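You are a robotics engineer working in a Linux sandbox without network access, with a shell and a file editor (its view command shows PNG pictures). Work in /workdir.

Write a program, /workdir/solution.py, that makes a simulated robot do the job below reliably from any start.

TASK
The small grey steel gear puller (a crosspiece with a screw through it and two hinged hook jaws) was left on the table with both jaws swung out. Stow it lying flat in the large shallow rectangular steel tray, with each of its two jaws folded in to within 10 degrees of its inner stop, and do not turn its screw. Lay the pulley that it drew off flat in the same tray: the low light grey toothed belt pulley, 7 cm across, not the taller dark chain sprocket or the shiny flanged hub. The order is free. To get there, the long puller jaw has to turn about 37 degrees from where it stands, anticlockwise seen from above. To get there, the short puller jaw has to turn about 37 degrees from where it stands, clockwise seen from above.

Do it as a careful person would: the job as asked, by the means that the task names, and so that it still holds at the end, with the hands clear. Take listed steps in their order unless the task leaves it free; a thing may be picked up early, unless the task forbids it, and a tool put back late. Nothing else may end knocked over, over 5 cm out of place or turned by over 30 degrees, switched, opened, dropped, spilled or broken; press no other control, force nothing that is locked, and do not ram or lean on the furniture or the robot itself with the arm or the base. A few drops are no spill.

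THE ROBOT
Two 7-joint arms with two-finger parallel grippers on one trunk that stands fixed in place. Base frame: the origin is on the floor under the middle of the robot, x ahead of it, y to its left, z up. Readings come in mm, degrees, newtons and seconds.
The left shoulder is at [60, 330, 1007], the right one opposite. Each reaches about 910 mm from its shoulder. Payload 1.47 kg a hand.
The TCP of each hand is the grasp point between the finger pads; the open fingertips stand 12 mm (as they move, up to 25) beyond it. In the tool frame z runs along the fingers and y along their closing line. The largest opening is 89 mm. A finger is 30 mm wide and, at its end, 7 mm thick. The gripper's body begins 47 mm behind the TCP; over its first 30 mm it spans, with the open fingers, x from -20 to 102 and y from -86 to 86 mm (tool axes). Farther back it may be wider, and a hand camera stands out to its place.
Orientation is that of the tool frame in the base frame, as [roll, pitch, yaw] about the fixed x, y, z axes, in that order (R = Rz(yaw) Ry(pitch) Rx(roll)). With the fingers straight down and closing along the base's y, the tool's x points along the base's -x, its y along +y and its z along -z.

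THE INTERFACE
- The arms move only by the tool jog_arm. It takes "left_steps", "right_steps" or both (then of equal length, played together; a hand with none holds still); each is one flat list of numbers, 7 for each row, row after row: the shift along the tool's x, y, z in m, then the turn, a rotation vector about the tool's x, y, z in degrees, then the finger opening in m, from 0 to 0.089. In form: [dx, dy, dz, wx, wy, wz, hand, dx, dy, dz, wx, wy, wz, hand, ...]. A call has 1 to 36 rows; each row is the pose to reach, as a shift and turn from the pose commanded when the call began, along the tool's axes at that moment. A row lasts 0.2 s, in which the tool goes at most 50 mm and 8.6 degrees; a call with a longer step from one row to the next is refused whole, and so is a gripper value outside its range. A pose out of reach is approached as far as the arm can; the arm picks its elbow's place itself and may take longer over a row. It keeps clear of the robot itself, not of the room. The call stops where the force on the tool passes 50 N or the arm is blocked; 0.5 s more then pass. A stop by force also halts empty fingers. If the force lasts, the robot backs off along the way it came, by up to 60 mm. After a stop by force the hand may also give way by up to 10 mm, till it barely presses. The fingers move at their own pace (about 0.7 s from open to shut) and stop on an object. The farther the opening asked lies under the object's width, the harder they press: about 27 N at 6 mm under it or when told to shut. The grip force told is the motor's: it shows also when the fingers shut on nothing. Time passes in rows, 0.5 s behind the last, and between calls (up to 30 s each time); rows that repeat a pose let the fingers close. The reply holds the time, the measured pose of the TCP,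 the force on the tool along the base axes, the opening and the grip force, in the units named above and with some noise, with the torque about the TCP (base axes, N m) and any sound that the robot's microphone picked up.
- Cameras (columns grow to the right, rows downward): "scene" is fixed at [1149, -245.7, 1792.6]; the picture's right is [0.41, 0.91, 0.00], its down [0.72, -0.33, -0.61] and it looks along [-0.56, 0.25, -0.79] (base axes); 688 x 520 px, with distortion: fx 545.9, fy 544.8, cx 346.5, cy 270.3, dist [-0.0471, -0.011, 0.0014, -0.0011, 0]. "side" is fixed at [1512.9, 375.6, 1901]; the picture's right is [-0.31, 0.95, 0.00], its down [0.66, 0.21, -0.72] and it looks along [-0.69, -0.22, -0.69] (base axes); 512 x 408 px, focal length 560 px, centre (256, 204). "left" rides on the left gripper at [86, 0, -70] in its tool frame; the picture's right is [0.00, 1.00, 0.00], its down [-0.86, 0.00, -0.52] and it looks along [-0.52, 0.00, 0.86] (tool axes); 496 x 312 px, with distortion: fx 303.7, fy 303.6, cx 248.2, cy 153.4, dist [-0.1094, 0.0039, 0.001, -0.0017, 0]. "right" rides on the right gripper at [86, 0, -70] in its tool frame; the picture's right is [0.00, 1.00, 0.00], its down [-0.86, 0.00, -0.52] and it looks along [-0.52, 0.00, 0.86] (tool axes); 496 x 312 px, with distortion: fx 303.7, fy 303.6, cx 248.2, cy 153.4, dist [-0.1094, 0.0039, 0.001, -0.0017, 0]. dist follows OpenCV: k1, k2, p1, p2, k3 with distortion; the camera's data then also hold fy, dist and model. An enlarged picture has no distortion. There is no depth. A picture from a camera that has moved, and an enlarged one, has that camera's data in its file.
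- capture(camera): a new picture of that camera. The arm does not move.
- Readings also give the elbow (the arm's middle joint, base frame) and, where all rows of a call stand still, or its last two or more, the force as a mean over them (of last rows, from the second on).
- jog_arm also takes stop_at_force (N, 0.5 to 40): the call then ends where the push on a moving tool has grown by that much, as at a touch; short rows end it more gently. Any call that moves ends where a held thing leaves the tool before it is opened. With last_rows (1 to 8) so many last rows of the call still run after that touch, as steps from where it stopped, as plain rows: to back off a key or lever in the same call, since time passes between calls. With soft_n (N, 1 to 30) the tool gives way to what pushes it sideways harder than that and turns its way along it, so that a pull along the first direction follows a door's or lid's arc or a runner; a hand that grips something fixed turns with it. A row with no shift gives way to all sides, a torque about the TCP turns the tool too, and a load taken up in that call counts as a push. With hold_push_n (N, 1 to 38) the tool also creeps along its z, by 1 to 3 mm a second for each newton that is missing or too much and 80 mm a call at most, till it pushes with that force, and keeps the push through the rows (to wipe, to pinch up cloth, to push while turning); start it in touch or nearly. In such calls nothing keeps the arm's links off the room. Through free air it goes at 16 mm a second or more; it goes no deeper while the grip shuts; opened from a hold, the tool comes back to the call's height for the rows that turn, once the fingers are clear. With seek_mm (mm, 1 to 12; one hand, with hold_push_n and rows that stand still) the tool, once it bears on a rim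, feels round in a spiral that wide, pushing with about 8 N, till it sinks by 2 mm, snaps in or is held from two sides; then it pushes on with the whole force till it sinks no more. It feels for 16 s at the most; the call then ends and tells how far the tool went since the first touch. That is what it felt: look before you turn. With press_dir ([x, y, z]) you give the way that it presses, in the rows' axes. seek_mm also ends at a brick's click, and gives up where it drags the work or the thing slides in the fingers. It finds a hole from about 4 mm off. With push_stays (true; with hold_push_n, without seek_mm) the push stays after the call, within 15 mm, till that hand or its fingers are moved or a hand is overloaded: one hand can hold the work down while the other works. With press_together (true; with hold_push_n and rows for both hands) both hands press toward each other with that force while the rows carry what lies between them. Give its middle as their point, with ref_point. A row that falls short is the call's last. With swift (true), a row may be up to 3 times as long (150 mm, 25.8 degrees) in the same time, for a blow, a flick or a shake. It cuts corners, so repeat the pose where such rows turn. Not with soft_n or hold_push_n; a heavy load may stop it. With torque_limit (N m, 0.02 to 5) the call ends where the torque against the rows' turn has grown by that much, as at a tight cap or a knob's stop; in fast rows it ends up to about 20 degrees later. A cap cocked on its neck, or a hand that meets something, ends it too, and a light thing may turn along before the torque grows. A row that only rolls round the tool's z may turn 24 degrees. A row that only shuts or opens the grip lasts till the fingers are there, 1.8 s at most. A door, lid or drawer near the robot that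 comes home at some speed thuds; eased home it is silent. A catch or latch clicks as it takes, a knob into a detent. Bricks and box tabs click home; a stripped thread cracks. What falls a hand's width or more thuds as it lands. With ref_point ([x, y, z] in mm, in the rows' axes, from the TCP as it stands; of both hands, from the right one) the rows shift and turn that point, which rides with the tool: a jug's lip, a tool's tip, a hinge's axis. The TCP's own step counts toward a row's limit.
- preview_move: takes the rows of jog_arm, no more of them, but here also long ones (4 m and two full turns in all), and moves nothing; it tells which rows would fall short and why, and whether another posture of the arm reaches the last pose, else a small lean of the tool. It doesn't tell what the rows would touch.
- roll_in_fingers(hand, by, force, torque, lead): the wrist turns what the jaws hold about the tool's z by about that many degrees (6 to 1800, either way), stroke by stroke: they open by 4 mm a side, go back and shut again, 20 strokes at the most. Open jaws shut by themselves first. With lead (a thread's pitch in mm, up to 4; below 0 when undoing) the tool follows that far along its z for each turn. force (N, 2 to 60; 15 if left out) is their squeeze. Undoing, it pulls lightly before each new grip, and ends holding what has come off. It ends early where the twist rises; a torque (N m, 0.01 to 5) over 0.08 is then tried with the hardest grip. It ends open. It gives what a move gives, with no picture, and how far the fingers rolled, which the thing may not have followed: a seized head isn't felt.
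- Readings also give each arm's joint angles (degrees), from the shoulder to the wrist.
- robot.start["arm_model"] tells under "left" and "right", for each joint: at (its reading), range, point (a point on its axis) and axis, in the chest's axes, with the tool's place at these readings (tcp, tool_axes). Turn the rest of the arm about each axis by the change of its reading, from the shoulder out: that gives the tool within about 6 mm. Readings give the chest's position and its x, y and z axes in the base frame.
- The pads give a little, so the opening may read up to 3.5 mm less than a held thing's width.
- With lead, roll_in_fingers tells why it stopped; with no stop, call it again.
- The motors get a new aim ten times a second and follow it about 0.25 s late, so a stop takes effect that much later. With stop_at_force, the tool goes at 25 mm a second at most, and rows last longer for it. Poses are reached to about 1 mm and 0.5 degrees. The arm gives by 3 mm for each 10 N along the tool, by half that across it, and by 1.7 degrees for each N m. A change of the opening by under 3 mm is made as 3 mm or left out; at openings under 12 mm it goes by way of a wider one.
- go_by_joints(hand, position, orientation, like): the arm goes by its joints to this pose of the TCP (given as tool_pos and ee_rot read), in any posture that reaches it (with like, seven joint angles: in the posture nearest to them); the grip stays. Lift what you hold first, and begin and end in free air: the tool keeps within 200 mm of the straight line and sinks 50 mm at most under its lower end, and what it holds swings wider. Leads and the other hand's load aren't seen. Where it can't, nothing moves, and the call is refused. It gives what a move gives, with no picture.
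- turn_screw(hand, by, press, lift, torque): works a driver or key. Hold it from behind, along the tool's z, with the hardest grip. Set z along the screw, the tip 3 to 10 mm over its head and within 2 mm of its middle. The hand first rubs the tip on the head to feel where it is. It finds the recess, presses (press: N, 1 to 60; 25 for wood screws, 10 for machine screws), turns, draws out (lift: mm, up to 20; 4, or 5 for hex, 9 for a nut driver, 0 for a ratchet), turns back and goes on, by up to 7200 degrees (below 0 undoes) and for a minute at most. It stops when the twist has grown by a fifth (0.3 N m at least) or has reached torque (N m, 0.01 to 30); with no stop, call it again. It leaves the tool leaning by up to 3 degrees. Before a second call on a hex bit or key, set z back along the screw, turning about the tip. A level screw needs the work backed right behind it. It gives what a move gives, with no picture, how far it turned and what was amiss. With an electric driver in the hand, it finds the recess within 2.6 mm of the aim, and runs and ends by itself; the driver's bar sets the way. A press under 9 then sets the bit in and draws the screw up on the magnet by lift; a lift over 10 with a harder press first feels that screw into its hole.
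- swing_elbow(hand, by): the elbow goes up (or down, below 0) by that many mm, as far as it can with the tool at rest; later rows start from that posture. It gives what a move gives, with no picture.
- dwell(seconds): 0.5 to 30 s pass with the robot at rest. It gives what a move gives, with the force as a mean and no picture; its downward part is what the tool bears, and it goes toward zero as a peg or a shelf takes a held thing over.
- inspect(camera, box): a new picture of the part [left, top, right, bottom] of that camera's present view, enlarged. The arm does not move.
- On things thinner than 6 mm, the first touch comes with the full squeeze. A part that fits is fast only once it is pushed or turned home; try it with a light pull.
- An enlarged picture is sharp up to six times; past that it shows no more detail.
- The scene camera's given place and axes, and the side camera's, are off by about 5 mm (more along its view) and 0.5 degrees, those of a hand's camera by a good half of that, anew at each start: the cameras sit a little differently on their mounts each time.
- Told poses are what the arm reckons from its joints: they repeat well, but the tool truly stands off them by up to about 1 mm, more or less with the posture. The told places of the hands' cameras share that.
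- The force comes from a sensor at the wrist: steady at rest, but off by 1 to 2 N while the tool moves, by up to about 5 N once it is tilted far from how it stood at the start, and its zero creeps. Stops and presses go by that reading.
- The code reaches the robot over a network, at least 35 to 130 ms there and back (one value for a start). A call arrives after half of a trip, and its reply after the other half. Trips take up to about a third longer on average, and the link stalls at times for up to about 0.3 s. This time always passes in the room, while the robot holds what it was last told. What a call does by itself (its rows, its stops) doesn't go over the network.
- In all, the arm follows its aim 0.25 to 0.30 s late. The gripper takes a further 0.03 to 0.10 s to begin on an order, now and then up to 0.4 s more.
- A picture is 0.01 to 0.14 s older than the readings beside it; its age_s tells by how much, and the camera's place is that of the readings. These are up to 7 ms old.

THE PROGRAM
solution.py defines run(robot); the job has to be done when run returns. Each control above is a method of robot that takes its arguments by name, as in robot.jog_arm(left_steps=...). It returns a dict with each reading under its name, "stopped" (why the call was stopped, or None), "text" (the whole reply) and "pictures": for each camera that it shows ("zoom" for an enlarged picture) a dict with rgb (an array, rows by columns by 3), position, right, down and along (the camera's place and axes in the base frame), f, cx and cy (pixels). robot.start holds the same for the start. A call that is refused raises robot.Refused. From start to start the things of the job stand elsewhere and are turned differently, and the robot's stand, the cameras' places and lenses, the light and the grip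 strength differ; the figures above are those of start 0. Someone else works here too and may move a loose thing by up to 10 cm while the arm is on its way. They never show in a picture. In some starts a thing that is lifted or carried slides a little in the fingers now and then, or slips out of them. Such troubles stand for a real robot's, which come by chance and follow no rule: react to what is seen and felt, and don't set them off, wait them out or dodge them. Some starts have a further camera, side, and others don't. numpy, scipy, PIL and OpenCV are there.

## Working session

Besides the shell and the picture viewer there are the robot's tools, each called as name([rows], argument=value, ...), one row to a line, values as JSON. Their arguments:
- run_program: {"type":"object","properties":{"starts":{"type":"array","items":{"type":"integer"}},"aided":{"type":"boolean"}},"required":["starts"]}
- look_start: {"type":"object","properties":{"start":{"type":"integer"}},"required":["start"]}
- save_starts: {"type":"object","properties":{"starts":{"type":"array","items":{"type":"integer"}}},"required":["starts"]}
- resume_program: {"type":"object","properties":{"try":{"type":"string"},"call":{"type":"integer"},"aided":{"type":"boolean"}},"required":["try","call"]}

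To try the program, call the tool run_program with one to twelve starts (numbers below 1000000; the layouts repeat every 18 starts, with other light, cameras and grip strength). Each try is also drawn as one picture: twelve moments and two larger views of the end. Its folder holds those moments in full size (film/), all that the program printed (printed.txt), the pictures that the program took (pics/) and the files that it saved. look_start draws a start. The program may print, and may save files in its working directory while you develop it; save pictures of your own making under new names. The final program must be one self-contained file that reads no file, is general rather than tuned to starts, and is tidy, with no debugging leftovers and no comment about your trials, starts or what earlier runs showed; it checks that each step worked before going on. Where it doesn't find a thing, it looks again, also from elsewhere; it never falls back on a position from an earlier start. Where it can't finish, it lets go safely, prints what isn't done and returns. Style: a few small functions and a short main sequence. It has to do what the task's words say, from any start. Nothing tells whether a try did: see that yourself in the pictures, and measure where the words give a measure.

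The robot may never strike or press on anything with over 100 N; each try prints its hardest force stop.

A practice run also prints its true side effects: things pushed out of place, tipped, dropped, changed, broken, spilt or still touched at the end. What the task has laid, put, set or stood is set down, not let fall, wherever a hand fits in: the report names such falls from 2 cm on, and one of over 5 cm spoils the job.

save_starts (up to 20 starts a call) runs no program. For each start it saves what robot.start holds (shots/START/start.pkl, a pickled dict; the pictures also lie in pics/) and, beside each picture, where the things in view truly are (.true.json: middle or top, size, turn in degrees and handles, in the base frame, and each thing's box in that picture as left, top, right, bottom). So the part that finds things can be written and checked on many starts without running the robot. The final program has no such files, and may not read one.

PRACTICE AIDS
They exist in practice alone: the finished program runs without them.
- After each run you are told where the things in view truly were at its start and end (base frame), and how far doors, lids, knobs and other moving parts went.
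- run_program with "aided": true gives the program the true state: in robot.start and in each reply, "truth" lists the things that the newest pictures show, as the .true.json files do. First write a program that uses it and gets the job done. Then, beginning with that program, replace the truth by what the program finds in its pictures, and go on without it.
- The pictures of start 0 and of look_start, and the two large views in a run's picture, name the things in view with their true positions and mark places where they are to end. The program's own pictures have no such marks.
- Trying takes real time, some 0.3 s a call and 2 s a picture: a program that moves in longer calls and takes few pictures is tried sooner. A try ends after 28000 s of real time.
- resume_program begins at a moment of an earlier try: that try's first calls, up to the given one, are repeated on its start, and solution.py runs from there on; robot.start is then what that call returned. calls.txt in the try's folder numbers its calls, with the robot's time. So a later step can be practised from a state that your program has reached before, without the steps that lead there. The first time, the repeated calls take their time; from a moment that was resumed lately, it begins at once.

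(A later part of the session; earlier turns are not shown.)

View /workdir/v/m0.png

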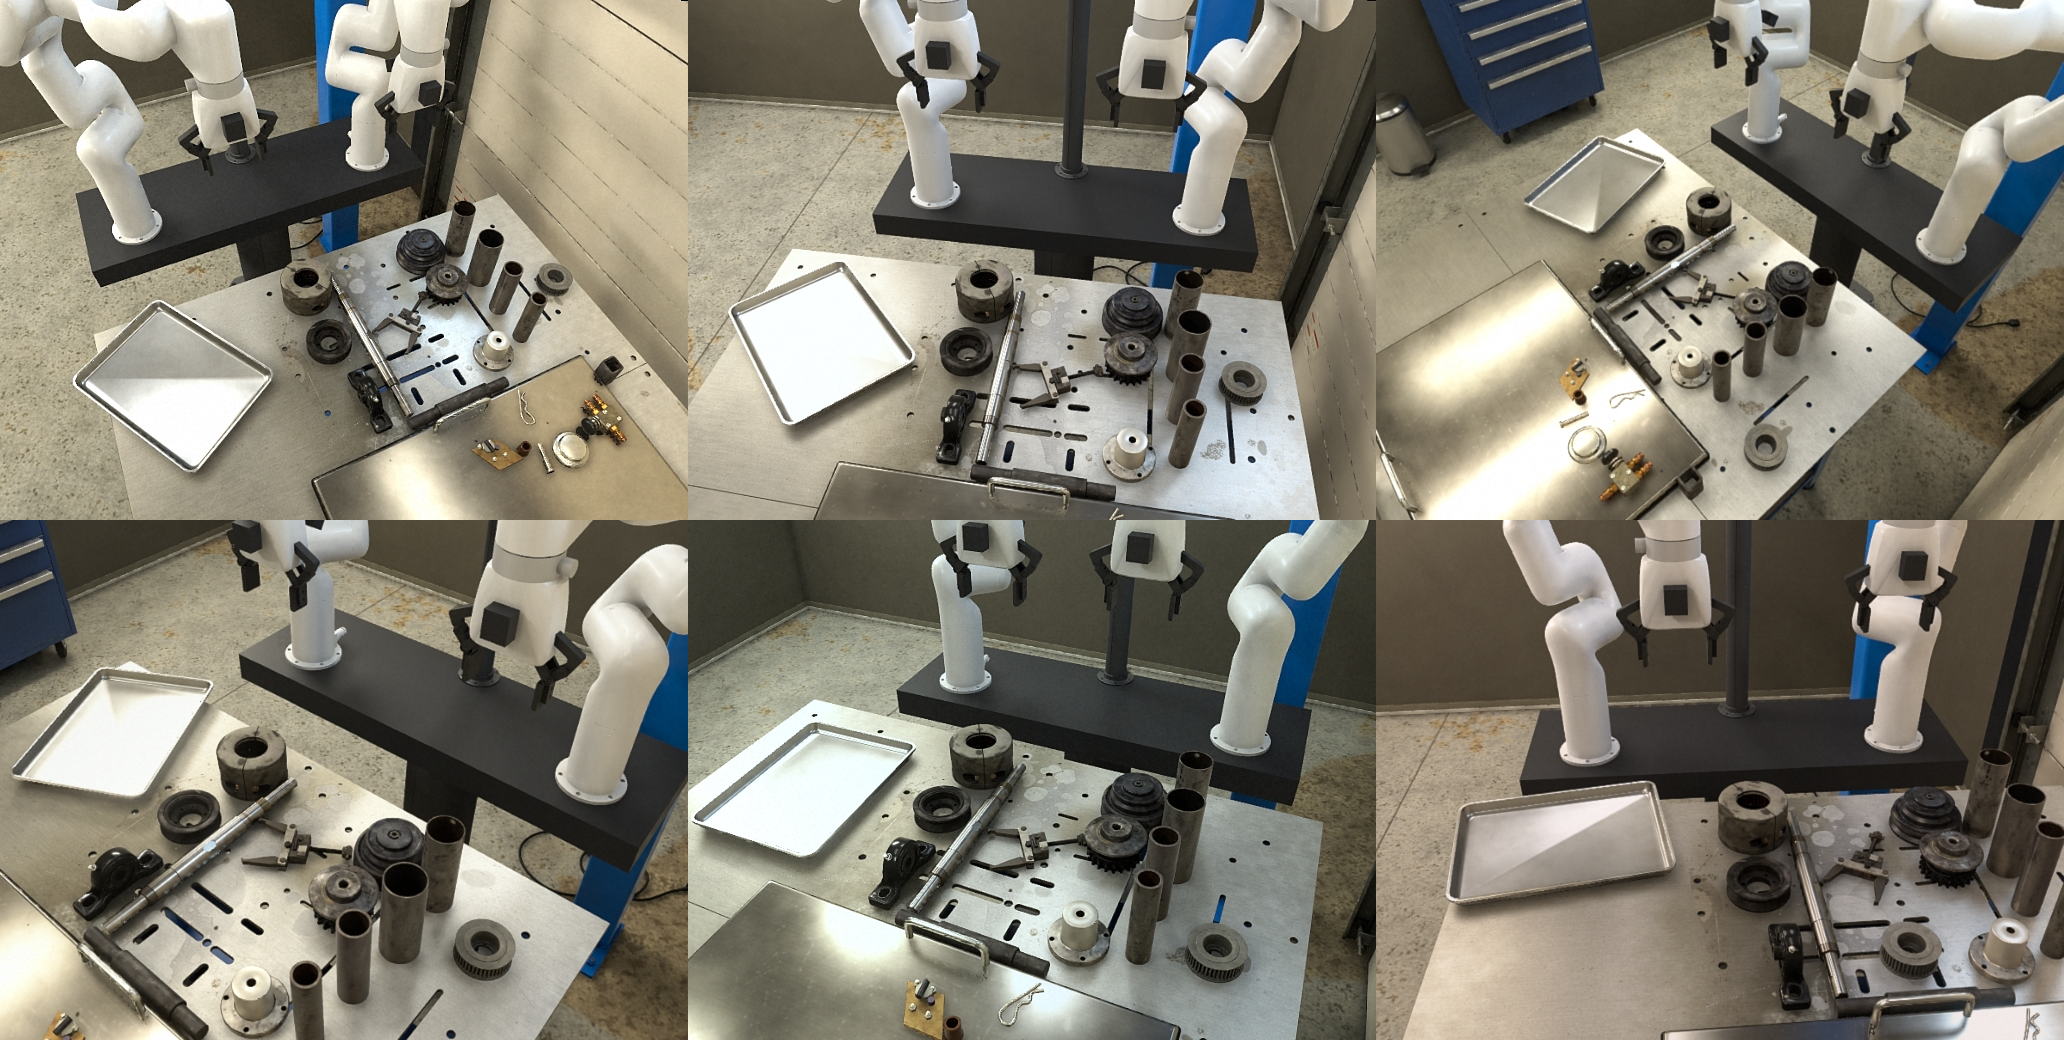

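View /workdir/v/m1.png

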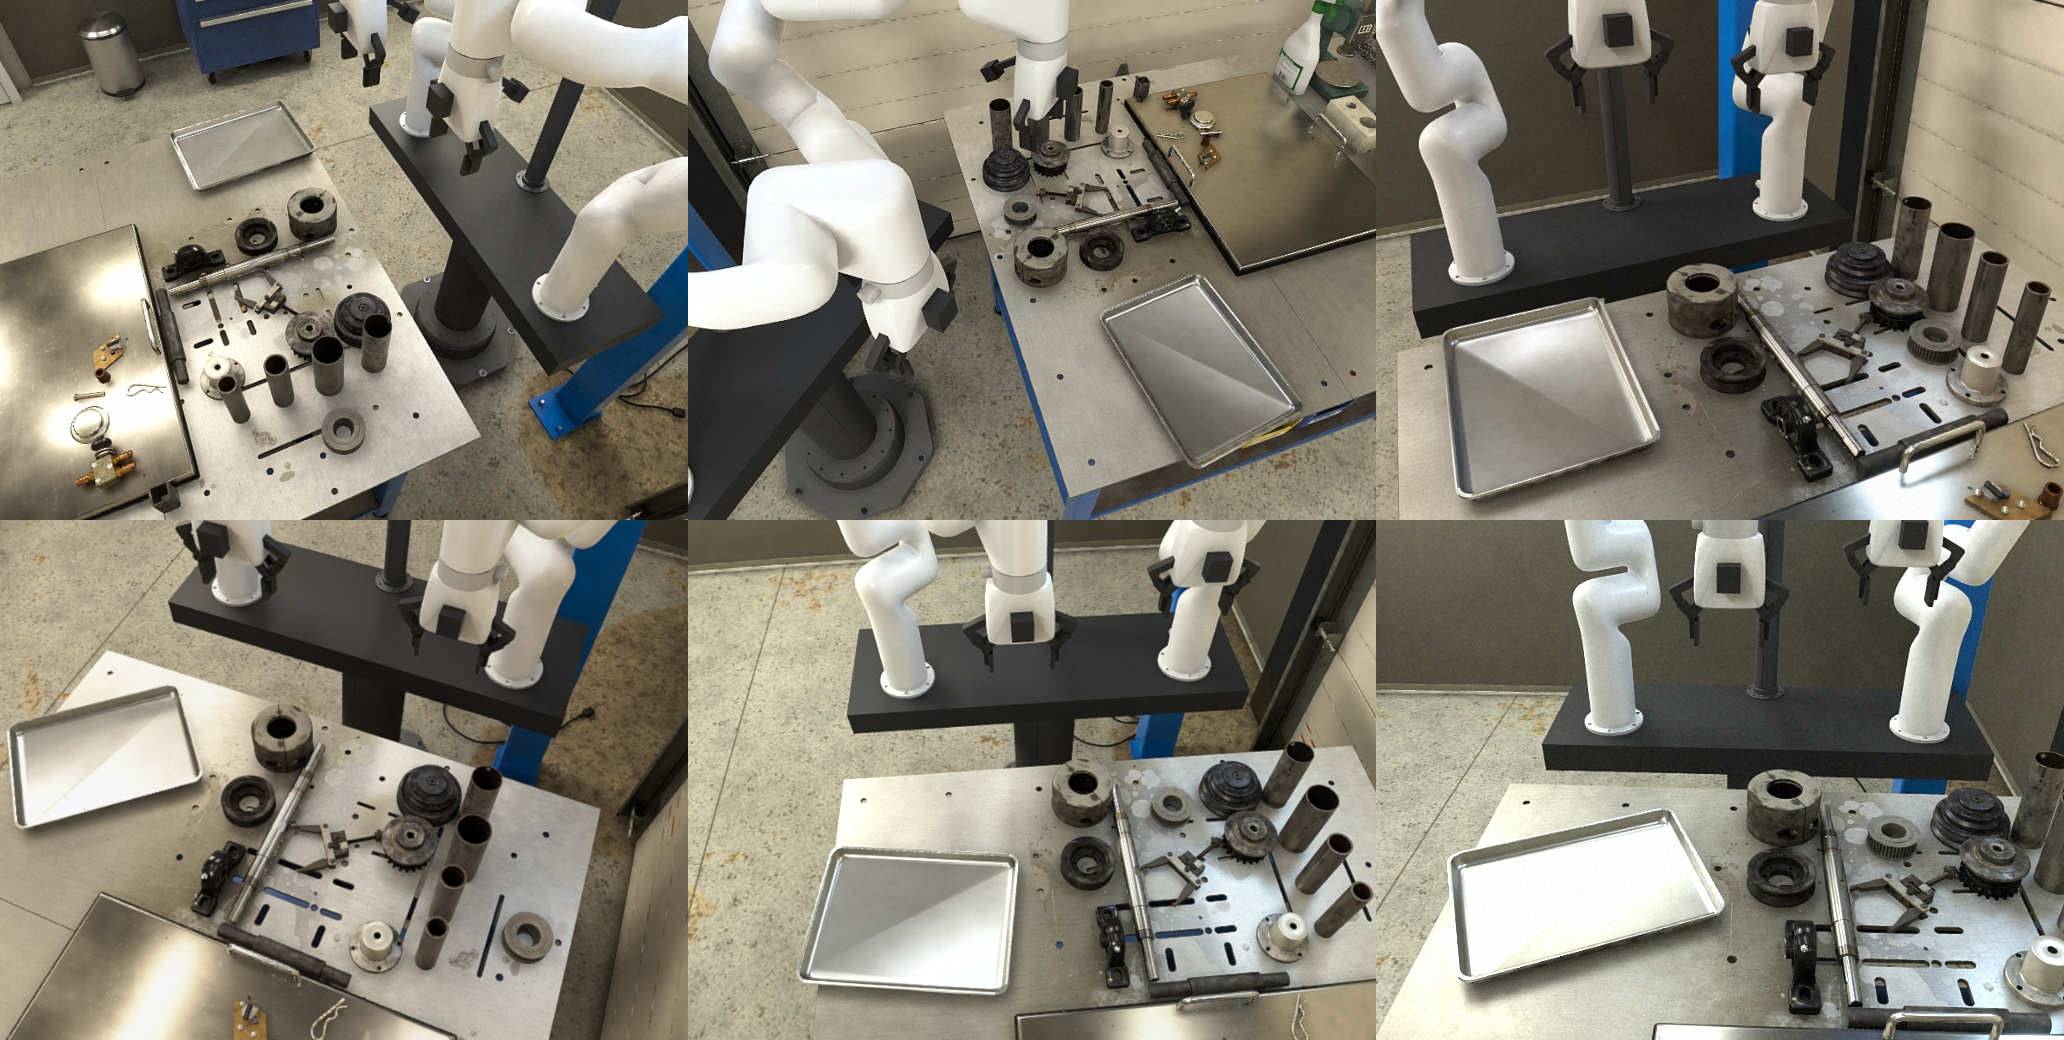

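View /workdir/v/m2.png

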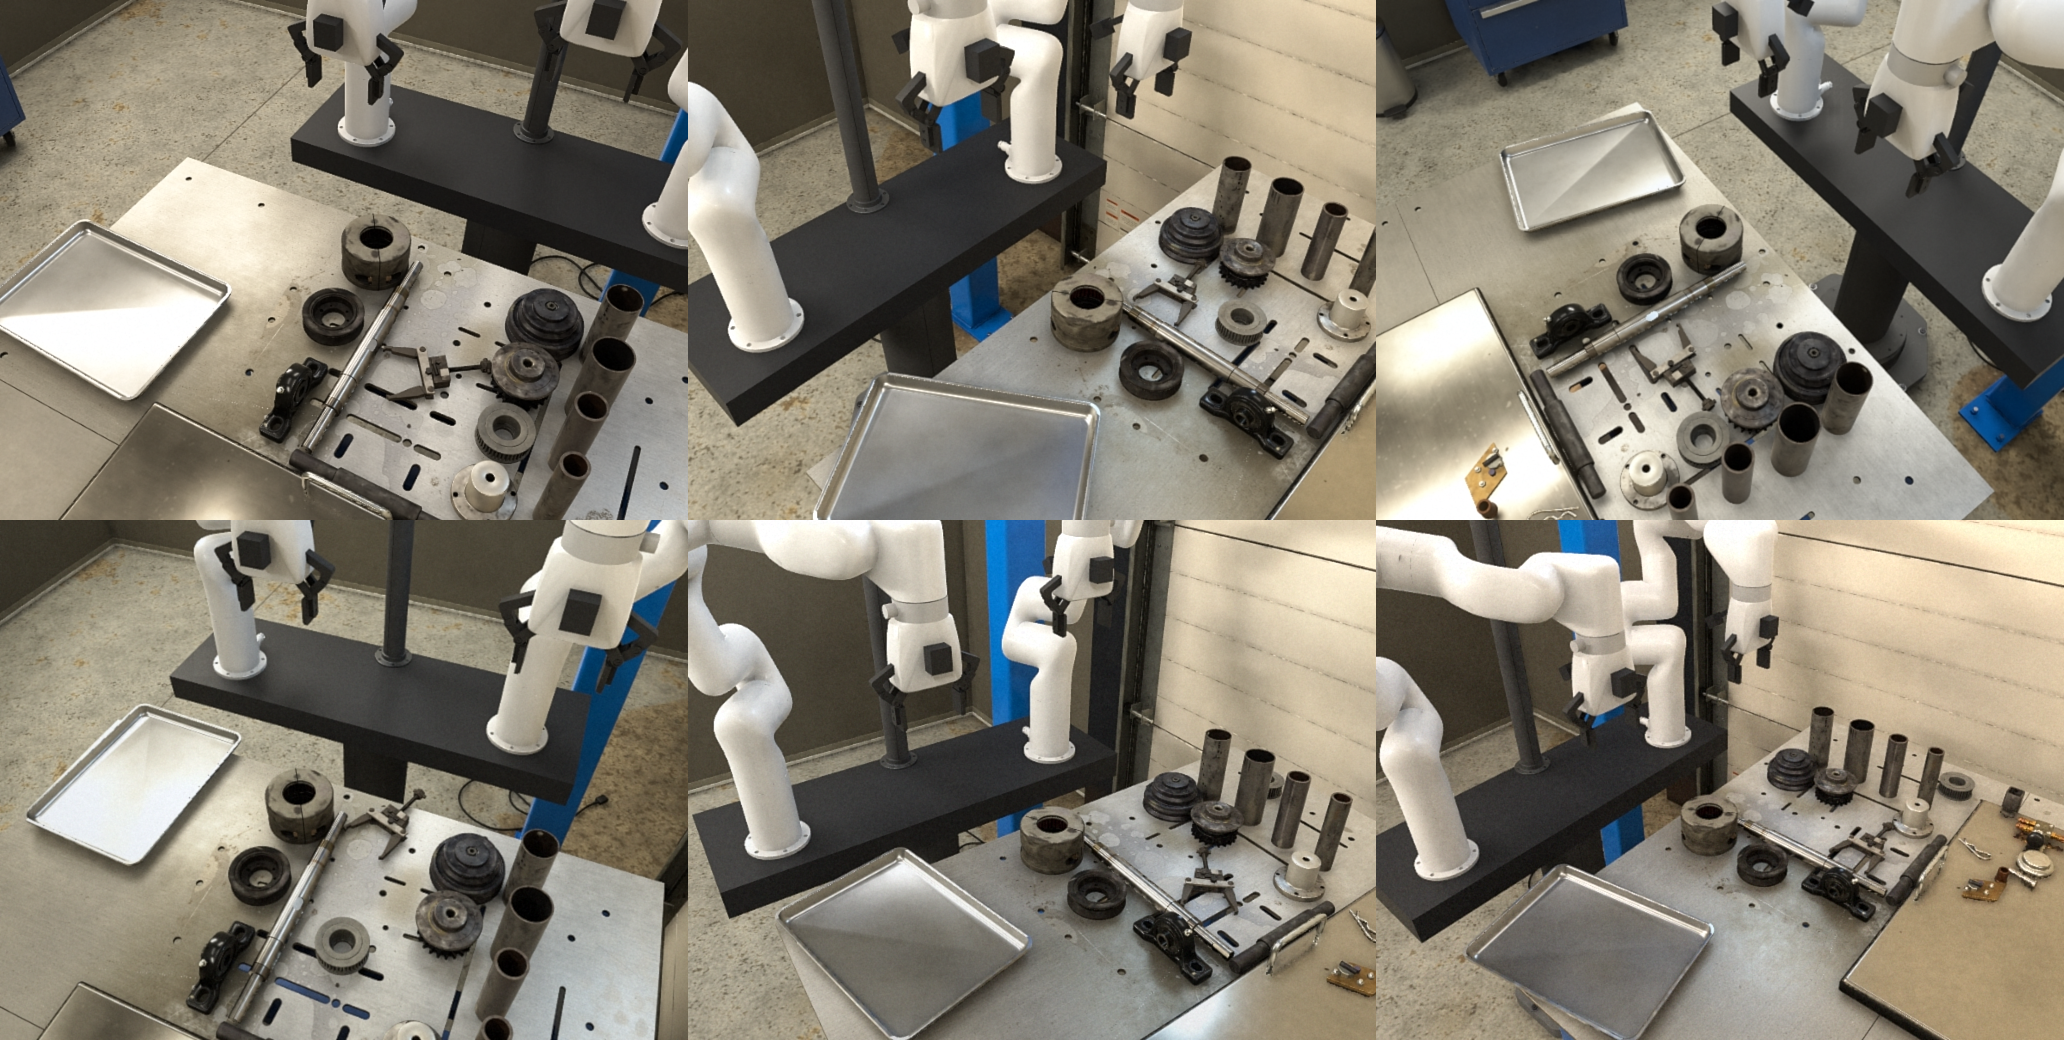

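```bash
cd /workdir; mkdir -p dev; cat > dev/base.py <<'E'
import numpy as np, cv2, pickle
from scipy.spatial.transform import Rotation as Rot

def down(yaw, tilt=0.0):
    """yaw: heading in which the hand camera looks; tilt: about tool y (31 makes the camera look straight down)"""
    return Rot.from_euler('z', yaw, degrees=True).as_matrix() @ np.diag([-1., 1, -1]) @ Rot.from_euler('y', tilt, degrees=True).as_matrix()

class Arm:
    def __init__(s, robot, side):
        s.r, s.side = robot, side
        s.take(robot.start); s.p, s.R = s.mp.copy(), s.mR.copy(); s.open = 89.
    def take(s, rep):
        s.rep = rep
        s.mp = np.array(rep[s.side+'_tool_pos'], float)
        s.mR = Rot.from_euler('xyz', rep[s.side+'_ee_rot'], degrees=True).as_matrix()
        s.w = rep[s.side+'_grip_width']; s.f = np.array(rep[s.side+'_wrist_force'])
    def move(s, p=None, R=None, op=None, step=45., hold=0, **kw):
        p = s.p if p is None else np.array(p, float); R = s.R if R is None else R
        op0 = s.open
        if op is not None: s.open = op
        d = s.R.T @ (p - s.p); w = Rot.from_matrix(s.R.T @ R).as_rotvec(degrees=True)
        n = max(1, int(np.ceil(max(np.linalg.norm(d)/step, np.linalg.norm(w)/8.))))
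        rows = []
        for i in list(range(1, n+1)) + [n]*hold:
            rows += list(d*i/n/1000) + list(w*i/n) + [s.open/1000]
        rep = s.r.jog_arm(**{s.side+'_steps': [float(x) for x in rows]}, **kw)
        s.take(rep)
        if rep['stopped']: s.p, s.R = s.mp.copy(), s.mR.copy()
        else: s.p, s.R = p, R
        return rep
    def look(s, target, dist, yaw, tilt=31.):
        R = down(yaw, tilt)
        along = R @ np.array([-0.516, 0, 0.857])
        return s.move(np.array(target) - dist*along - R @ np.array([86., 0, -70]), R)

def truth(rep):
    return {t['name']: t for t in rep['truth']}
E
cat dev/base.py > solution.py; cat >> solution.py <<'E'
def run(robot):
    print(type(robot.start['truth']), str(robot.start['truth'])[:600])
    L = Arm(robot, 'left')
    out = []
    c = np.array([665., 112, 868])
    L.move([450, 200, 1120])
    rep = L.look(c, 280, 0); print(rep['text'], list(rep['pictures']), rep.keys())
    rep = robot.capture(camera='left'); print(rep['text'], list(rep['pictures'])); out.append(rep['pictures']['left'])
    rep = robot.inspect(camera='left', box=[160, 66, 336, 242]); print(rep['text'], list(rep['pictures'])); out.append(rep['pictures']['zoom'])
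    print({k: (v if k!='rgb' else v.shape) for k, v in out[-1].items()})
    rep = robot.inspect(camera='left', box=[148, 90, 348, 216]); out.append(rep['pictures']['zoom'])
    print({k: (v if k!='rgb' else v.shape) for k, v in out[-1].items()})
    rep = L.look(c, 260, 20, -10)
    rep = robot.inspect(camera='left', box=[148, 90, 348, 216]); out.append(rep['pictures']['zoom'])
    rep = robot.inspect(camera='scene', box=[350, 275, 464, 361]); out.append(rep['pictures']['zoom'])
    print({k: (v if k!='rgb' else v.shape) for k, v in out[-1].items()})
    L.move([520, 120, 1100])
    c = np.array([708., 446, 886])
    rep = L.look(c, 280, 0); print(rep['text'])
    rep = robot.inspect(camera='left', box=[188, 93, 308, 213]); out.append(rep['pictures']['zoom'])
    rep = L.look(c, 280, 0, 0); print(rep['text'])
    rep = robot.inspect(camera='left', box=[188, 93, 308, 213]); out.append(rep['pictures']['zoom'])
    rep = robot.preview_move(left_steps=[-0.5,0,0,0,0,0,0.089]); print(rep)
    pickle.dump(out, open('views.pkl', 'wb'))
E
```

```text
(no output)
```

run_program(starts=[0], aided=true)

```text
start 0: the program ran to its end; ended at 15 s after 14 calls; force stops 0; side effects: none; picture: runs/002_start0/film.png
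truly, at the start (base frame, mm): two-jaw gear puller middle [667.0, 116.0, 871.0], turned -56.0 degrees; drip tray top [604.0, -337.0, 864.0], turned 122.0 degrees; long puller jaw middle [655.0, 69.0, 868.0], turned to 35.0 degrees (shut -4.0, open 45.0); short puller jaw middle [711.0, 103.0, 868.0], turned to 35.0 degrees (shut -4.0, open 45.0); toothed timing pulley middle [708.0, 446.0, 873.0], turned -104.0 degrees; pitted thin-wall tube middle [542.0, 304.0, 925.0], turned 0.0 degrees; black step pulley middle [528.0, 224.0, 888.0], turned 0.0 degrees; split coupling cover middle [524.0, -40.0, 892.0], turned 0.0 degrees; wide steel tube middle [630.0, 310.0, 924.0], turned 0.0 degrees; flanged chain sprocket middle [631.0, 223.0, 887.0], turned 0.0 degrees; puller forcing screw middle [639.0, 157.0, 868.0], turned to 1440.0 degrees (shut 0.0, open 6912.0); seamed steel pipe middle [712.0, 303.0, 925.0], turned 0.0 degrees; dark v-belt sheave middle [648.0, -46.0, 872.0], turned 0.0 degrees; polished stepped shaft middle [673.0, 22.0, 873.0], turned 0.0 degrees; stainless drip tray middle [604.0, -337.0, 870.0], turned 122.0 degrees; narrow rusty pipe middle [788.0, 305.0, 925.0], turned 0.0 degrees
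truly, at the end (base frame, mm): two-jaw gear puller middle [667.0, 116.0, 871.0], turned -56.0 degrees; drip tray top [604.0, -337.0, 864.0], turned 122.0 degrees; long puller jaw middle [655.0, 69.0, 868.0], turned to 35.0 degrees (shut -4.0, open 45.0); short puller jaw middle [711.0, 103.0, 868.0], turned to 35.0 degrees (shut -4.0, open 45.0); toothed timing pulley middle [708.0, 446.0, 873.0], turned -104.0 degrees; pitted thin-wall tube middle [542.0, 304.0, 925.0], turned 0.0 degrees; wide steel tube middle [630.0, 310.0, 924.0], turned 0.0 degrees; seamed steel pipe middle [712.0, 303.0, 925.0], turned 0.0 degrees; black step pulley middle [528.0, 224.0, 888.0], turned 0.0 degrees; split coupling cover middle [524.0, -40.0, 892.0], turned 0.0 degrees; flanged chain sprocket middle [631.0, 223.0, 887.0], turned 0.0 degrees; narrow rusty pipe middle [788.0, 305.0, 925.0], turned 0.0 degrees; puller forcing screw middle [639.0, 157.0, 868.0], turned to 1440.0 degrees (shut 0.0, open 6912.0); dark v-belt sheave middle [648.0, -46.0, 872.0], turned 0.0 degrees; bright flanged hub middle [798.0, 232.0, 886.0], turned 0.0 degrees; polished stepped shaft middle [673.0, 22.0, 873.0], turned 0.0 degrees
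truly, parts that move: long puller jaw turns from -4 (shut) to 45 (open) degrees: 35 at the start, 35 to 35 on the way, 35 at the end; short puller jaw turns from -4 (shut) to 45 (open) degrees: 35 at the start, 35 to 35 on the way, 35 at the end; puller forcing screw turns from 0 (shut) to 6912 (open) degrees: 1440 at the start, 1440 to 1440 on the way, 1440 at the end; bearing inner ring turns from 0 (shut) to 360 (open) degrees: 0 at the start, 0 to 0 on the way, 0 at the end; puller screw point slides from 0 (shut) to 24 (open) mm: 5 at the start, 5 to 5 on the way, 5 at the end
the last pose from here)', 'truth': [{'name': 'two-jaw gear puller', 'centre': [667.0, 116.0, 871.0], 'size': [36.0, 74.0, 22.0], 'yaw': -56.0, 'tilt': 0, 'foot_top_z': [860.0, 881.0]}, {'name': 'drip tray', 'top': [604.0, -337.0, 864.0], 'size': [206.0, 286.0], 'yaw': 122.0}, {'name': 'long puller jaw', 'centre': [655.0, 69.0, 868.0], 'moves': 'turns', 'axis': [0.0, 0.0, -1.0], 'pivot': [646.0, 90.0, 868.0], 'now': 35.0, 'shut_open': [-4.0, 45.0]}, {'name': 'short puller jaw', 'centre': [711.0, 103.0, 868.0], 'moves': 'turns', 'axis': [0.0, 0.0, 1.0], 'pivot': [698.0, 123.0, 868.0], 'now': 35.0, 'shut_open': [-4.0, 45.0]}, {'name': 'toothed timing pulley', 'centre': [708.0, 446.0, 873.0], 'size': [71.0, 71.0, 26.0], 'yaw': -104.0, 'tilt': 0, 'foot_top_z': [860.0, 886.0]}, {'name': 'pitted thin-wall tube', 'centre': [542.0, 304.0, 925.0], 'size': [46.0, 46.0, 131.0], 'yaw': 0.0, 'tilt': 0, 'foot_top_z': [860.0, 991.0]}, {'name': 'wide steel tube', 'centre': [630.0, 310.0, 924.0], 'size': [51.0, 51.0, 127.0], 'yaw': 0.0, 'tilt': 0, 'foot_top_z': [860.0, 987.0]}, {'name': 'seamed steel pipe', 'centre': [712.0, 303.0, 925.0], 'size': [37.0, 37.0, 130.0], 'yaw': 0.0, 'tilt': 0, 'foot_top_z': [860.0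, 990.0]}, {'name': 'black step pulley', 'centre': [528.0, 224.0, 888.0], 'size': [106.0, 106.0, 57.0], 'yaw': 0.0, 'tilt': 0, 'foot_top_z': [860.0, 917.0]}, {'name': 'split coupling cover', 'centre': [524.0, -40.0, 892.0], 'size': [102.0, 102.0, 64.0], 'yaw': 0.0, 'tilt': 0, 'foot_top_z': [860.0, 924.0]}, {'name': 'flanged chain sprocket', 'centre': [631.0, 223.0, 887.0], 'size': [87.0, 87.0, 54.0], 'yaw': 0.0, 'tilt': 0, 'foot_top_z': [860.0, 914.0]}, {'name': 'narrow rusty pipe', 'centre': [788.0, 305.0, 925.0], 'size': [31.0, 31.0, 131.0], 'yaw': 0.0, 'tilt': 0, 'foot_top_z': [860.0, 991.0]}, {'name': 'puller forcing screw', 'centre': [639.0, 157.0, 868.0], 'handles': [[626.0, 175.0, 868.0]], 'moves': 'turns', 'axis': [0.56, -0.83, 0.0], 'pivot': [673.0, 106.0, 868.0], 'now': 1440.0, 'shut_open': [0.0, 6912.0]}, {'name': 'dark v-belt sheave', 'centre': [648.0, -46.0, 872.0], 'size': [87.0, 87.0, 24.0], 'yaw': 0.0, 'tilt': 0, 'foot_top_z': [860.0, 884.0]}, {'name': 'bright flanged hub', 'centre': [798.0, 232.0, 886.0], 'size': [77.0, 77.0, 53.0], 'yaw': 0.0, 'tilt': 0, 'foot_top_z': [860.0, 913.0]}, {'name': 'polished stepped shaft', 'centre': [673.0, 22.0, 873.0], 'size': [344.0, 27.0, 27.0], 'yaw': 0.0, 'tilt': 6, 'foot_top_z': [859.0, 888.0]}], 'pictures': {}}
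```

```bash
cd /workdir; ls runs/002_start0 runs/002_start0/*/; cut -c1-700 runs/002_start0/printed.txt | grep -v "^right_\|chest"; cat runs/002_start0/calls.txt | cut -c1-150
```

```text
runs/002_start0:
calls.txt
film
film.png
pics
printed.txt
solution.py
views.pkl

runs/002_start0/film/:
00_0s.png
01_0s.png
02_6s.png
03_6s.png
04_6s.png
05_6s.png
06_12s.png
07_12s.png
08_12s.png
09_12s.png
10_15s.png
11_15s.png

runs/002_start0/pics/:
000_left.json
000_left.png
000_right.json
000_right.png
000_scene.json
000_scene.png
000_side.json
000_side.png
003_left.json
003_left.png
004_zoom.json
004_zoom.png
005_zoom.json
005_zoom.png
008_zoom.json
008_zoom.png
009_zoom.json
009_zoom.png
013_zoom.json
013_zoom.png
015_zoom.json
015_zoom.png
<class 'list'> [{'name': 'two-jaw gear puller', 'centre': [667.0, 116.0, 871.0], 'size': [36.0, 74.0, 22.0], 'yaw': -56.0, 'tilt': 0, 'foot_top_z': [860.0, 881.0]}, {'name': 'drip tray', 'top': [604.0, -337.0, 864.0], 'size': [206.0, 286.0], 'yaw': 122.0}, {'name': 'long puller jaw', 'centre': [655.0, 69.0, 868.0], 'moves': 'turns', 'axis': [0.0, 0.0, -1.0], 'pivot': [646.0, 90.0, 868.0], 'now': 35.0, 'shut_open': [-4.0, 45.0]}, {'name': 'short puller jaw', 'centre': [711.0, 103.0, 868.0], 'moves': 'turns', 'axis': [0.0, 0.0, 1.0], 'pivot': [698.0, 123.0, 868.0], 'now': 35.0, 'shut_open': [-4.0, 45.0]}, {'na
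t: 3.8
left_tool_pos: [592.6, 151.3, 1076.6]
left_ee_rot: [-180.0, -17.7, 179.9]
left_wrist_force: [0.2, 0.4, 1.1]
left_ft_torque: [-0.08, 0.0, 0.02]
left_grip_width: 88.7
left_grasp_force: 0.1
left_joint angles: [19.4, 48.7, -13.4, 25.0, 15.4, 123.9, -164.5]
left_elbow: [304.0, 256.9, 1162.0]
left hand out of reach, approached as far as the arm can: row 5 (row 5: the arm is stretched; short by 41.0 mm and 4.0 degrees)
left joints allow a turn about the tool's z of: [10.0, -340.0]
taken ['left']
1.73 times; it has an f, cx and cy of its own ['zoom']
{'position': array([ 532.8,  152.2, 1168.6]), 'right': array([ 3.e-03,  1.e+00, -8.e-04]), 'down': array([ 0.9731, -0.0027,  0.2302]), 'along': array([ 0.2302, -0.0014, -0.9731]), 'f': 526.8, 'cx': 247.9, 'cy': 154.8, 'age_s': 0.028, 'rgb': (312, 496, 3)}
{'position': array([ 532.9,  152. , 1168.6]), 'right': array([ 3.e-03,  1.e+00, -4.e-04]), 'down': array([ 0.9733, -0.0028,  0.2298]), 'along': array([ 0.2298, -0.0011, -0.9733]), 'f': 736.9, 'cx': 247.9, 'cy': 156.8, 'age_s': 0.031, 'rgb': (312, 496, 3)}
{'position': array([1149. , -245.7, 1792.6]), 'right': array([0.4141, 0.9102, 0.    ]), 'down': array([ 0.7209, -0.328 , -0.6104]), 'along': array([-0.5556,  0.2528, -0.7921]), 'f': 3258.8, 'cx': -18.7, 'cy': -28.2, 'age_s': 0.09, 'rgb': (516, 688, 3)}
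t: 11.8
left_tool_pos: [607.6, 449.4, 1101.2]
left_ee_rot: [179.9, -13.4, -178.0]
left_wrist_force: [-0.4, 1.3, 1.0]
left_ft_torque: [-0.17, -0.11, 0.05]
left_grip_width: 88.7
left_grasp_force: 0.0
left_joint angles: [153.6, -54.8, -98.7, 24.7, -65.3, 131.6, -175.7]
left_elbow: [302.0, 392.2, 1170.0]
left hand out of reach, approached as far as the arm can: row 9 (row 9: joint 7 at its end (1 is at the shoulder); short by 42.0 mm and 5.0 degrees)
left joints allow a turn about the tool's z of: [0.0, -350.0]
t: 14.5
left_tool_pos: [516.9, 447.1, 1067.1]
left_ee_rot: [179.7, 17.7, -177.9]
left_wrist_force: [0.2, -0.7, -0.5]
left_ft_torque: [0.11, 0.04, 0.04]
left_grip_width: 88.7
left_grasp_force: 0.1
left_joint angles: [100.8, -88.7, -46.6, 114.4, -81.3, 115.0, -141.7]
left_elbow: [152.1, 609.8, 1049.9]
left joints allow a turn about the tool's z of: [30.0, -360.0]
{'stopped': None, 'text': 'left hand would fall short: row 1 (row 1: joint 7 at its end (1 is at the shoulder); short by 262.0 mm and 0.0 degrees; no clear posture reaches the last pose from here)', 'left hand would fall short': 'row 1 (row 1: joint 7 at its end (1 is at the shoulder); short by 262.0 mm and 0.0 degrees; no clear posture reaches the last pose from here)', 'truth': [{'name': 'two-jaw gear puller', 'centre': [667.0, 116.0, 871.0], 'size': [36.0, 74.0, 22.0], 'yaw': -56.0, 'tilt': 0, 'foot_top_z': [860.0, 881.0]}, {'name': 'drip tray', 'top': [604.0, -337.0, 864.0], 'size': [206.0, 286.0], 'yaw': 122.0}, {'name': 'long puller jaw', 'centre': [655.0, 69.0, 868.0], 'moves': 'turns
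1 1.8 s jog_arm
2 3.8 s jog_arm
3 3.9 s capture
4 3.9 s inspect
5 4.0 s inspect
6 6.1 s jog_arm
7 6.1 s inspect
8 6.2 s inspect
9 8.2 s jog_arm
10 11.8 s jog_arm
11 11.8 s inspect
12 14.5 s jog_arm
13 14.5 s inspect
14 14.6 s preview_move
```

```bash
cd /workdir; cat > mont.py <<'E'
import cv2,sys,numpy as np
out,cols,sc=sys.argv[1],int(sys.argv[2]),float(sys.argv[3])
ims=[cv2.imread(f) for f in sys.argv[4:]]
ims=[cv2.resize(i,None,fx=sc,fy=sc,interpolation=cv2.INTER_CUBIC if sc>1 else cv2.INTER_AREA) for i in ims]
H=max(i.shape[0] for i in ims);W=max(i.shape[1] for i in ims)
rows=(len(ims)+cols-1)//cols
M=np.zeros((rows*H,cols*W,3),np.uint8)
for k,i in enumerate(ims): M[k//cols*H:k//cols*H+i.shape[0],k%cols*W:k%cols*W+i.shape[1]]=i
cv2.imwrite(out,M)
E
cd runs/002_start0/pics; python3 ../../../mont.py /workdir/v/a.png 2 1.8 003_left.png 005_zoom.png 008_zoom.png 013_zoom.png 015_zoom.png 004_zoom.png
```

```text
(no output)
```

View /workdir/v/a.png

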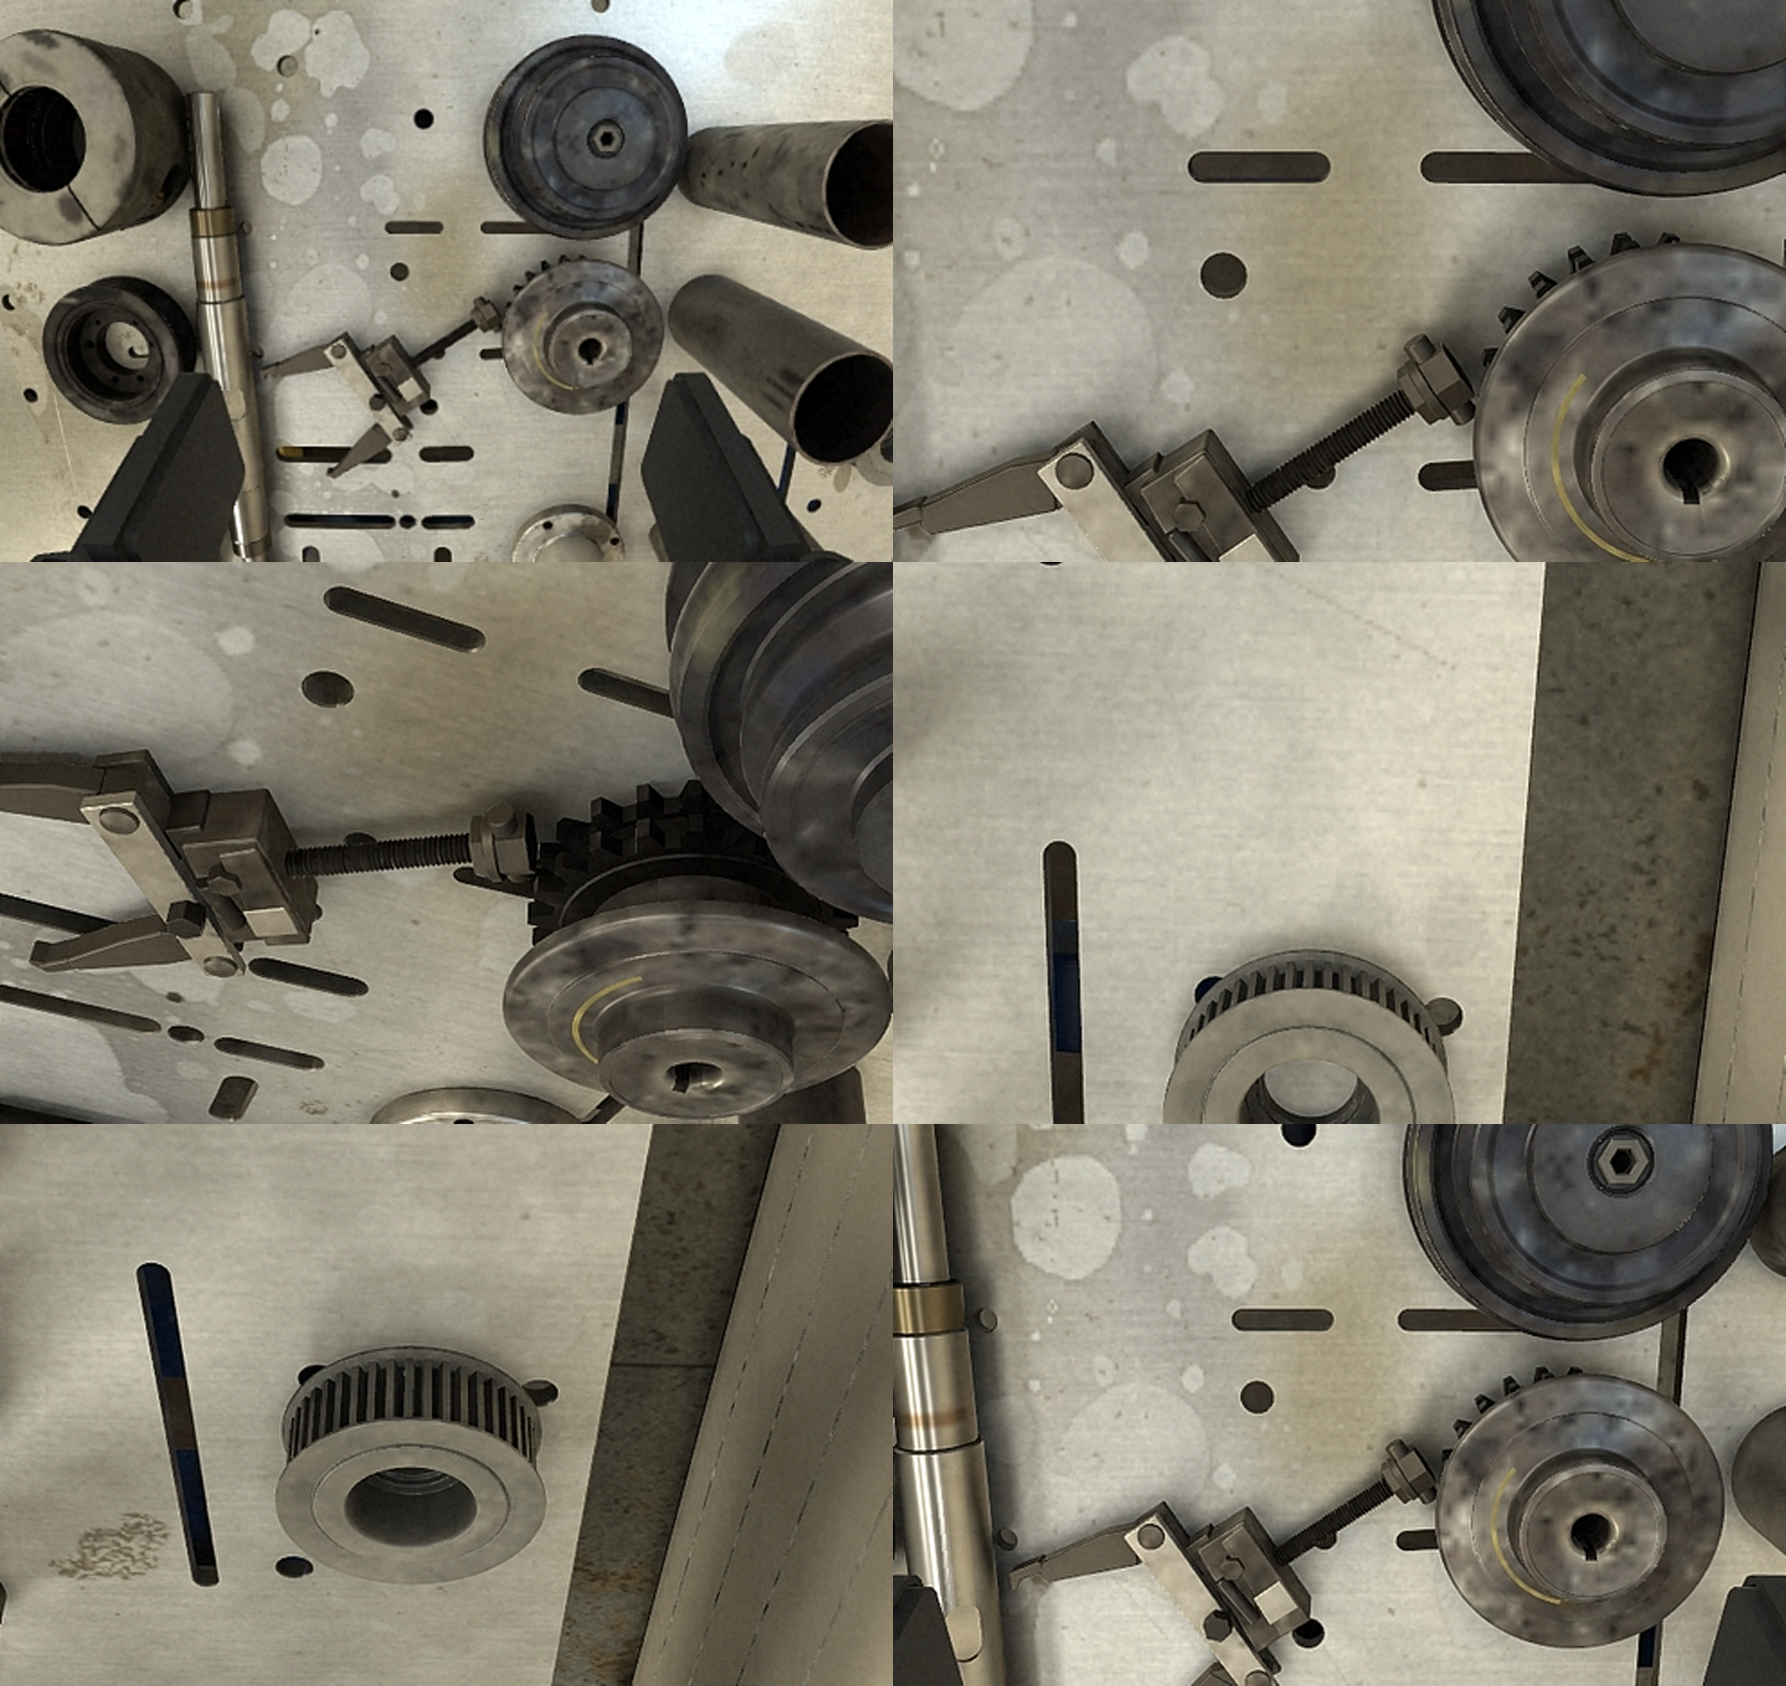

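```bash
cd /workdir; cat > dev/base.py <<'E'
import numpy as np, cv2, pickle, time
from scipy.spatial.transform import Rotation as Rot

def rot(axis, deg):
    return Rot.from_euler(axis, deg, degrees=True).as_matrix()

def hand_axes(heading, lean=0.0, roll=0.0):
    """heading: side on which the camera stands; lean: fingers point that way by so many degrees"""
    return rot('z', heading) @ np.diag([1., -1, -1]) @ rot('x', roll) @ rot('y', lean)

CAM = np.array([86., 0, -70])

class Arm:
    def __init__(s, robot, side):
        s.r, s.side = robot, side
        s.take(robot.start); s.p, s.R = s.mp.copy(), s.mR.copy(); s.open = 89.
        m = robot.start['arm_model'][side]
        s.sh = np.array(m['point'][0]) + robot.start['chest position']
    def take(s, rep):
        s.rep = rep
        s.mp = np.array(rep[s.side+'_tool_pos'], float)
        s.mR = Rot.from_euler('xyz', rep[s.side+'_ee_rot'], degrees=True).as_matrix()
        s.w = rep[s.side+'_grip_width']; s.f = np.array(rep[s.side+'_wrist_force']); s.q = rep[s.side+'_joint angles']
    def move(s, p=None, R=None, op=None, step=45., hold=0, **kw):
        p = s.p if p is None else np.array(p, float); R = s.R if R is None else R
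        if op is not None: s.open = op
        d = s.R.T @ (p - s.p); w = Rot.from_matrix(s.R.T @ R).as_rotvec(degrees=True)
        n = max(1, int(np.ceil(max(np.linalg.norm(d)/step, np.linalg.norm(w)/8.))))
        rows = []
        for i in list(range(1, n+1)) + [n]*hold:
            rows += list(d*i/n/1000) + list(w*i/n) + [s.open/1000]
        rep = s.r.jog_arm(**{s.side+'_steps': [float(x) for x in rows]}, **kw)
        s.take(rep)
        odd = [l for l in rep['text'].split('\n') if not l.startswith(('left_', 'right_', 'chest', 't:')) and 'joints allow' not in l]
        print(s.side, np.round(p), 'err', np.round(s.mp-p, 1), round(np.degrees(Rot.from_matrix(R.T@s.mR).magnitude()),2), s.q, 'el', rep[s.side+'_elbow'], 'w', s.w, 'f', s.f, odd)
        if rep['stopped'] or 'out of reach' in rep['text']: s.p, s.R = s.mp.copy(), s.mR.copy()
        else: s.p, s.R = p, R
        return rep
    def view(s, xy, height, lean=31., heading=None):
        if heading is None: heading = np.degrees(np.arctan2(xy[1]-s.sh[1], xy[0]-s.sh[0]))
        R = hand_axes(heading, lean)
        return s.move(np.array([xy[0], xy[1], 860+height]) - R @ CAM, R, hold=1)
    def snap(s):
        return s.r.capture(camera=s.side)['pictures'][s.side]
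    def unwind(s):
        for h in (-100, -20):
            s.move([430, np.sign(s.sh[1])*300, 1150], hand_axes(h*-1 if False else h))

def project(pic, P):
    d = np.asarray(P, float) - pic['position']
    x, y, z = d @ pic['right'], d @ pic['down'], d @ pic['along']
    x, y = x/z, y/z
    k1, k2, p1, p2, k3 = pic.get('dist', np.zeros(5))
    r2 = x*x+y*y; g = 1+k1*r2+k2*r2*r2
    return np.stack([pic['cx']+pic['f']*(x*g+2*p1*x*y+p2*(r2+2*x*x)), pic['cy']+pic.get('fy', pic['f'])*(y*g+p1*(r2+2*y*y)+2*p2*x*y)], -1)

def truth(rep):
    return {t['name']: t for t in rep['truth']}
E
cat dev/base.py > solution.py; cat >> solution.py <<'E'
def run(robot):
    L, Rr = Arm(robot, 'left'), Arm(robot, 'right')
    out = {}
    Rr.move([400,-330,1150])
    L.move([430, 300, 1150], hand_axes(170))
    L.move([430, 300, 1150], hand_axes(190))
    sg = 1 if L.q[6] > -165 else -1
    print(sg)
    L.move([430, 300, 1150], hand_axes(180+sg*90))
    L.move([430, 300, 1150], hand_axes(0))
    sc = robot.start['pictures']['scene']
    def zoom(name, P, half=70):
        u, v = project(sc, P)
        out[name] = robot.inspect(camera='scene', box=[int(u-half*1.32), int(v-half), int(u+half*1.32), int(v+half)])['pictures']['zoom']
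    p = np.array([560., 120, 1080])
    d = sc['position'] - p - [0,0,60]; h = np.degrees(np.arctan2(d[1], d[0])); el = np.degrees(np.arctan2(d[2], np.hypot(*d[:2])))
    L.move(p, hand_axes(h, el)); zoom('front', p - 70*L.R[:,2], 90)
    L.move(op=55, hold=2); zoom('front55', p - 70*L.R[:,2], 90)
    L.move(op=25, hold=2); zoom('front25', p - 70*L.R[:,2], 90)
    L.move(p, L.R @ rot('z', 90), op=89); zoom('side', p - 70*L.R[:,2], 90)
    L.view([668, 115], 260)
    out['top'] = L.snap()
    out['topz'] = robot.inspect(camera='left', box=[128, 78, 368, 229])['pictures']['zoom']
    L.view([668, 115], 260, heading=34)
    for k, b in enumerate([[128, 98, 288, 208], [218, 98, 378, 208]]):
        out['z%d' % k] = robot.inspect(camera='left', box=b)['pictures']['zoom']
    for k, (xy, lean, hd) in enumerate([([740,160], 10, 34), ([600,70], 50, 34), ([720,38], 8, -56), ([620,185], 52, -56)]):
        L.view(xy, 240, lean, hd)
        out['o%d' % k] = robot.inspect(camera='left', box=[128, 70, 368, 237])['pictures']['zoom']
    L.view([620,185], 330)
    L.view([708, 446], 330)
    L.view([708, 446], 260)
    out['pul'] = robot.inspect(camera='left', box=[168, 103, 328, 204])['pictures']['zoom']
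    pickle.dump(out, open('views.pkl', 'wb'))
E
```

```text
(no output)
```

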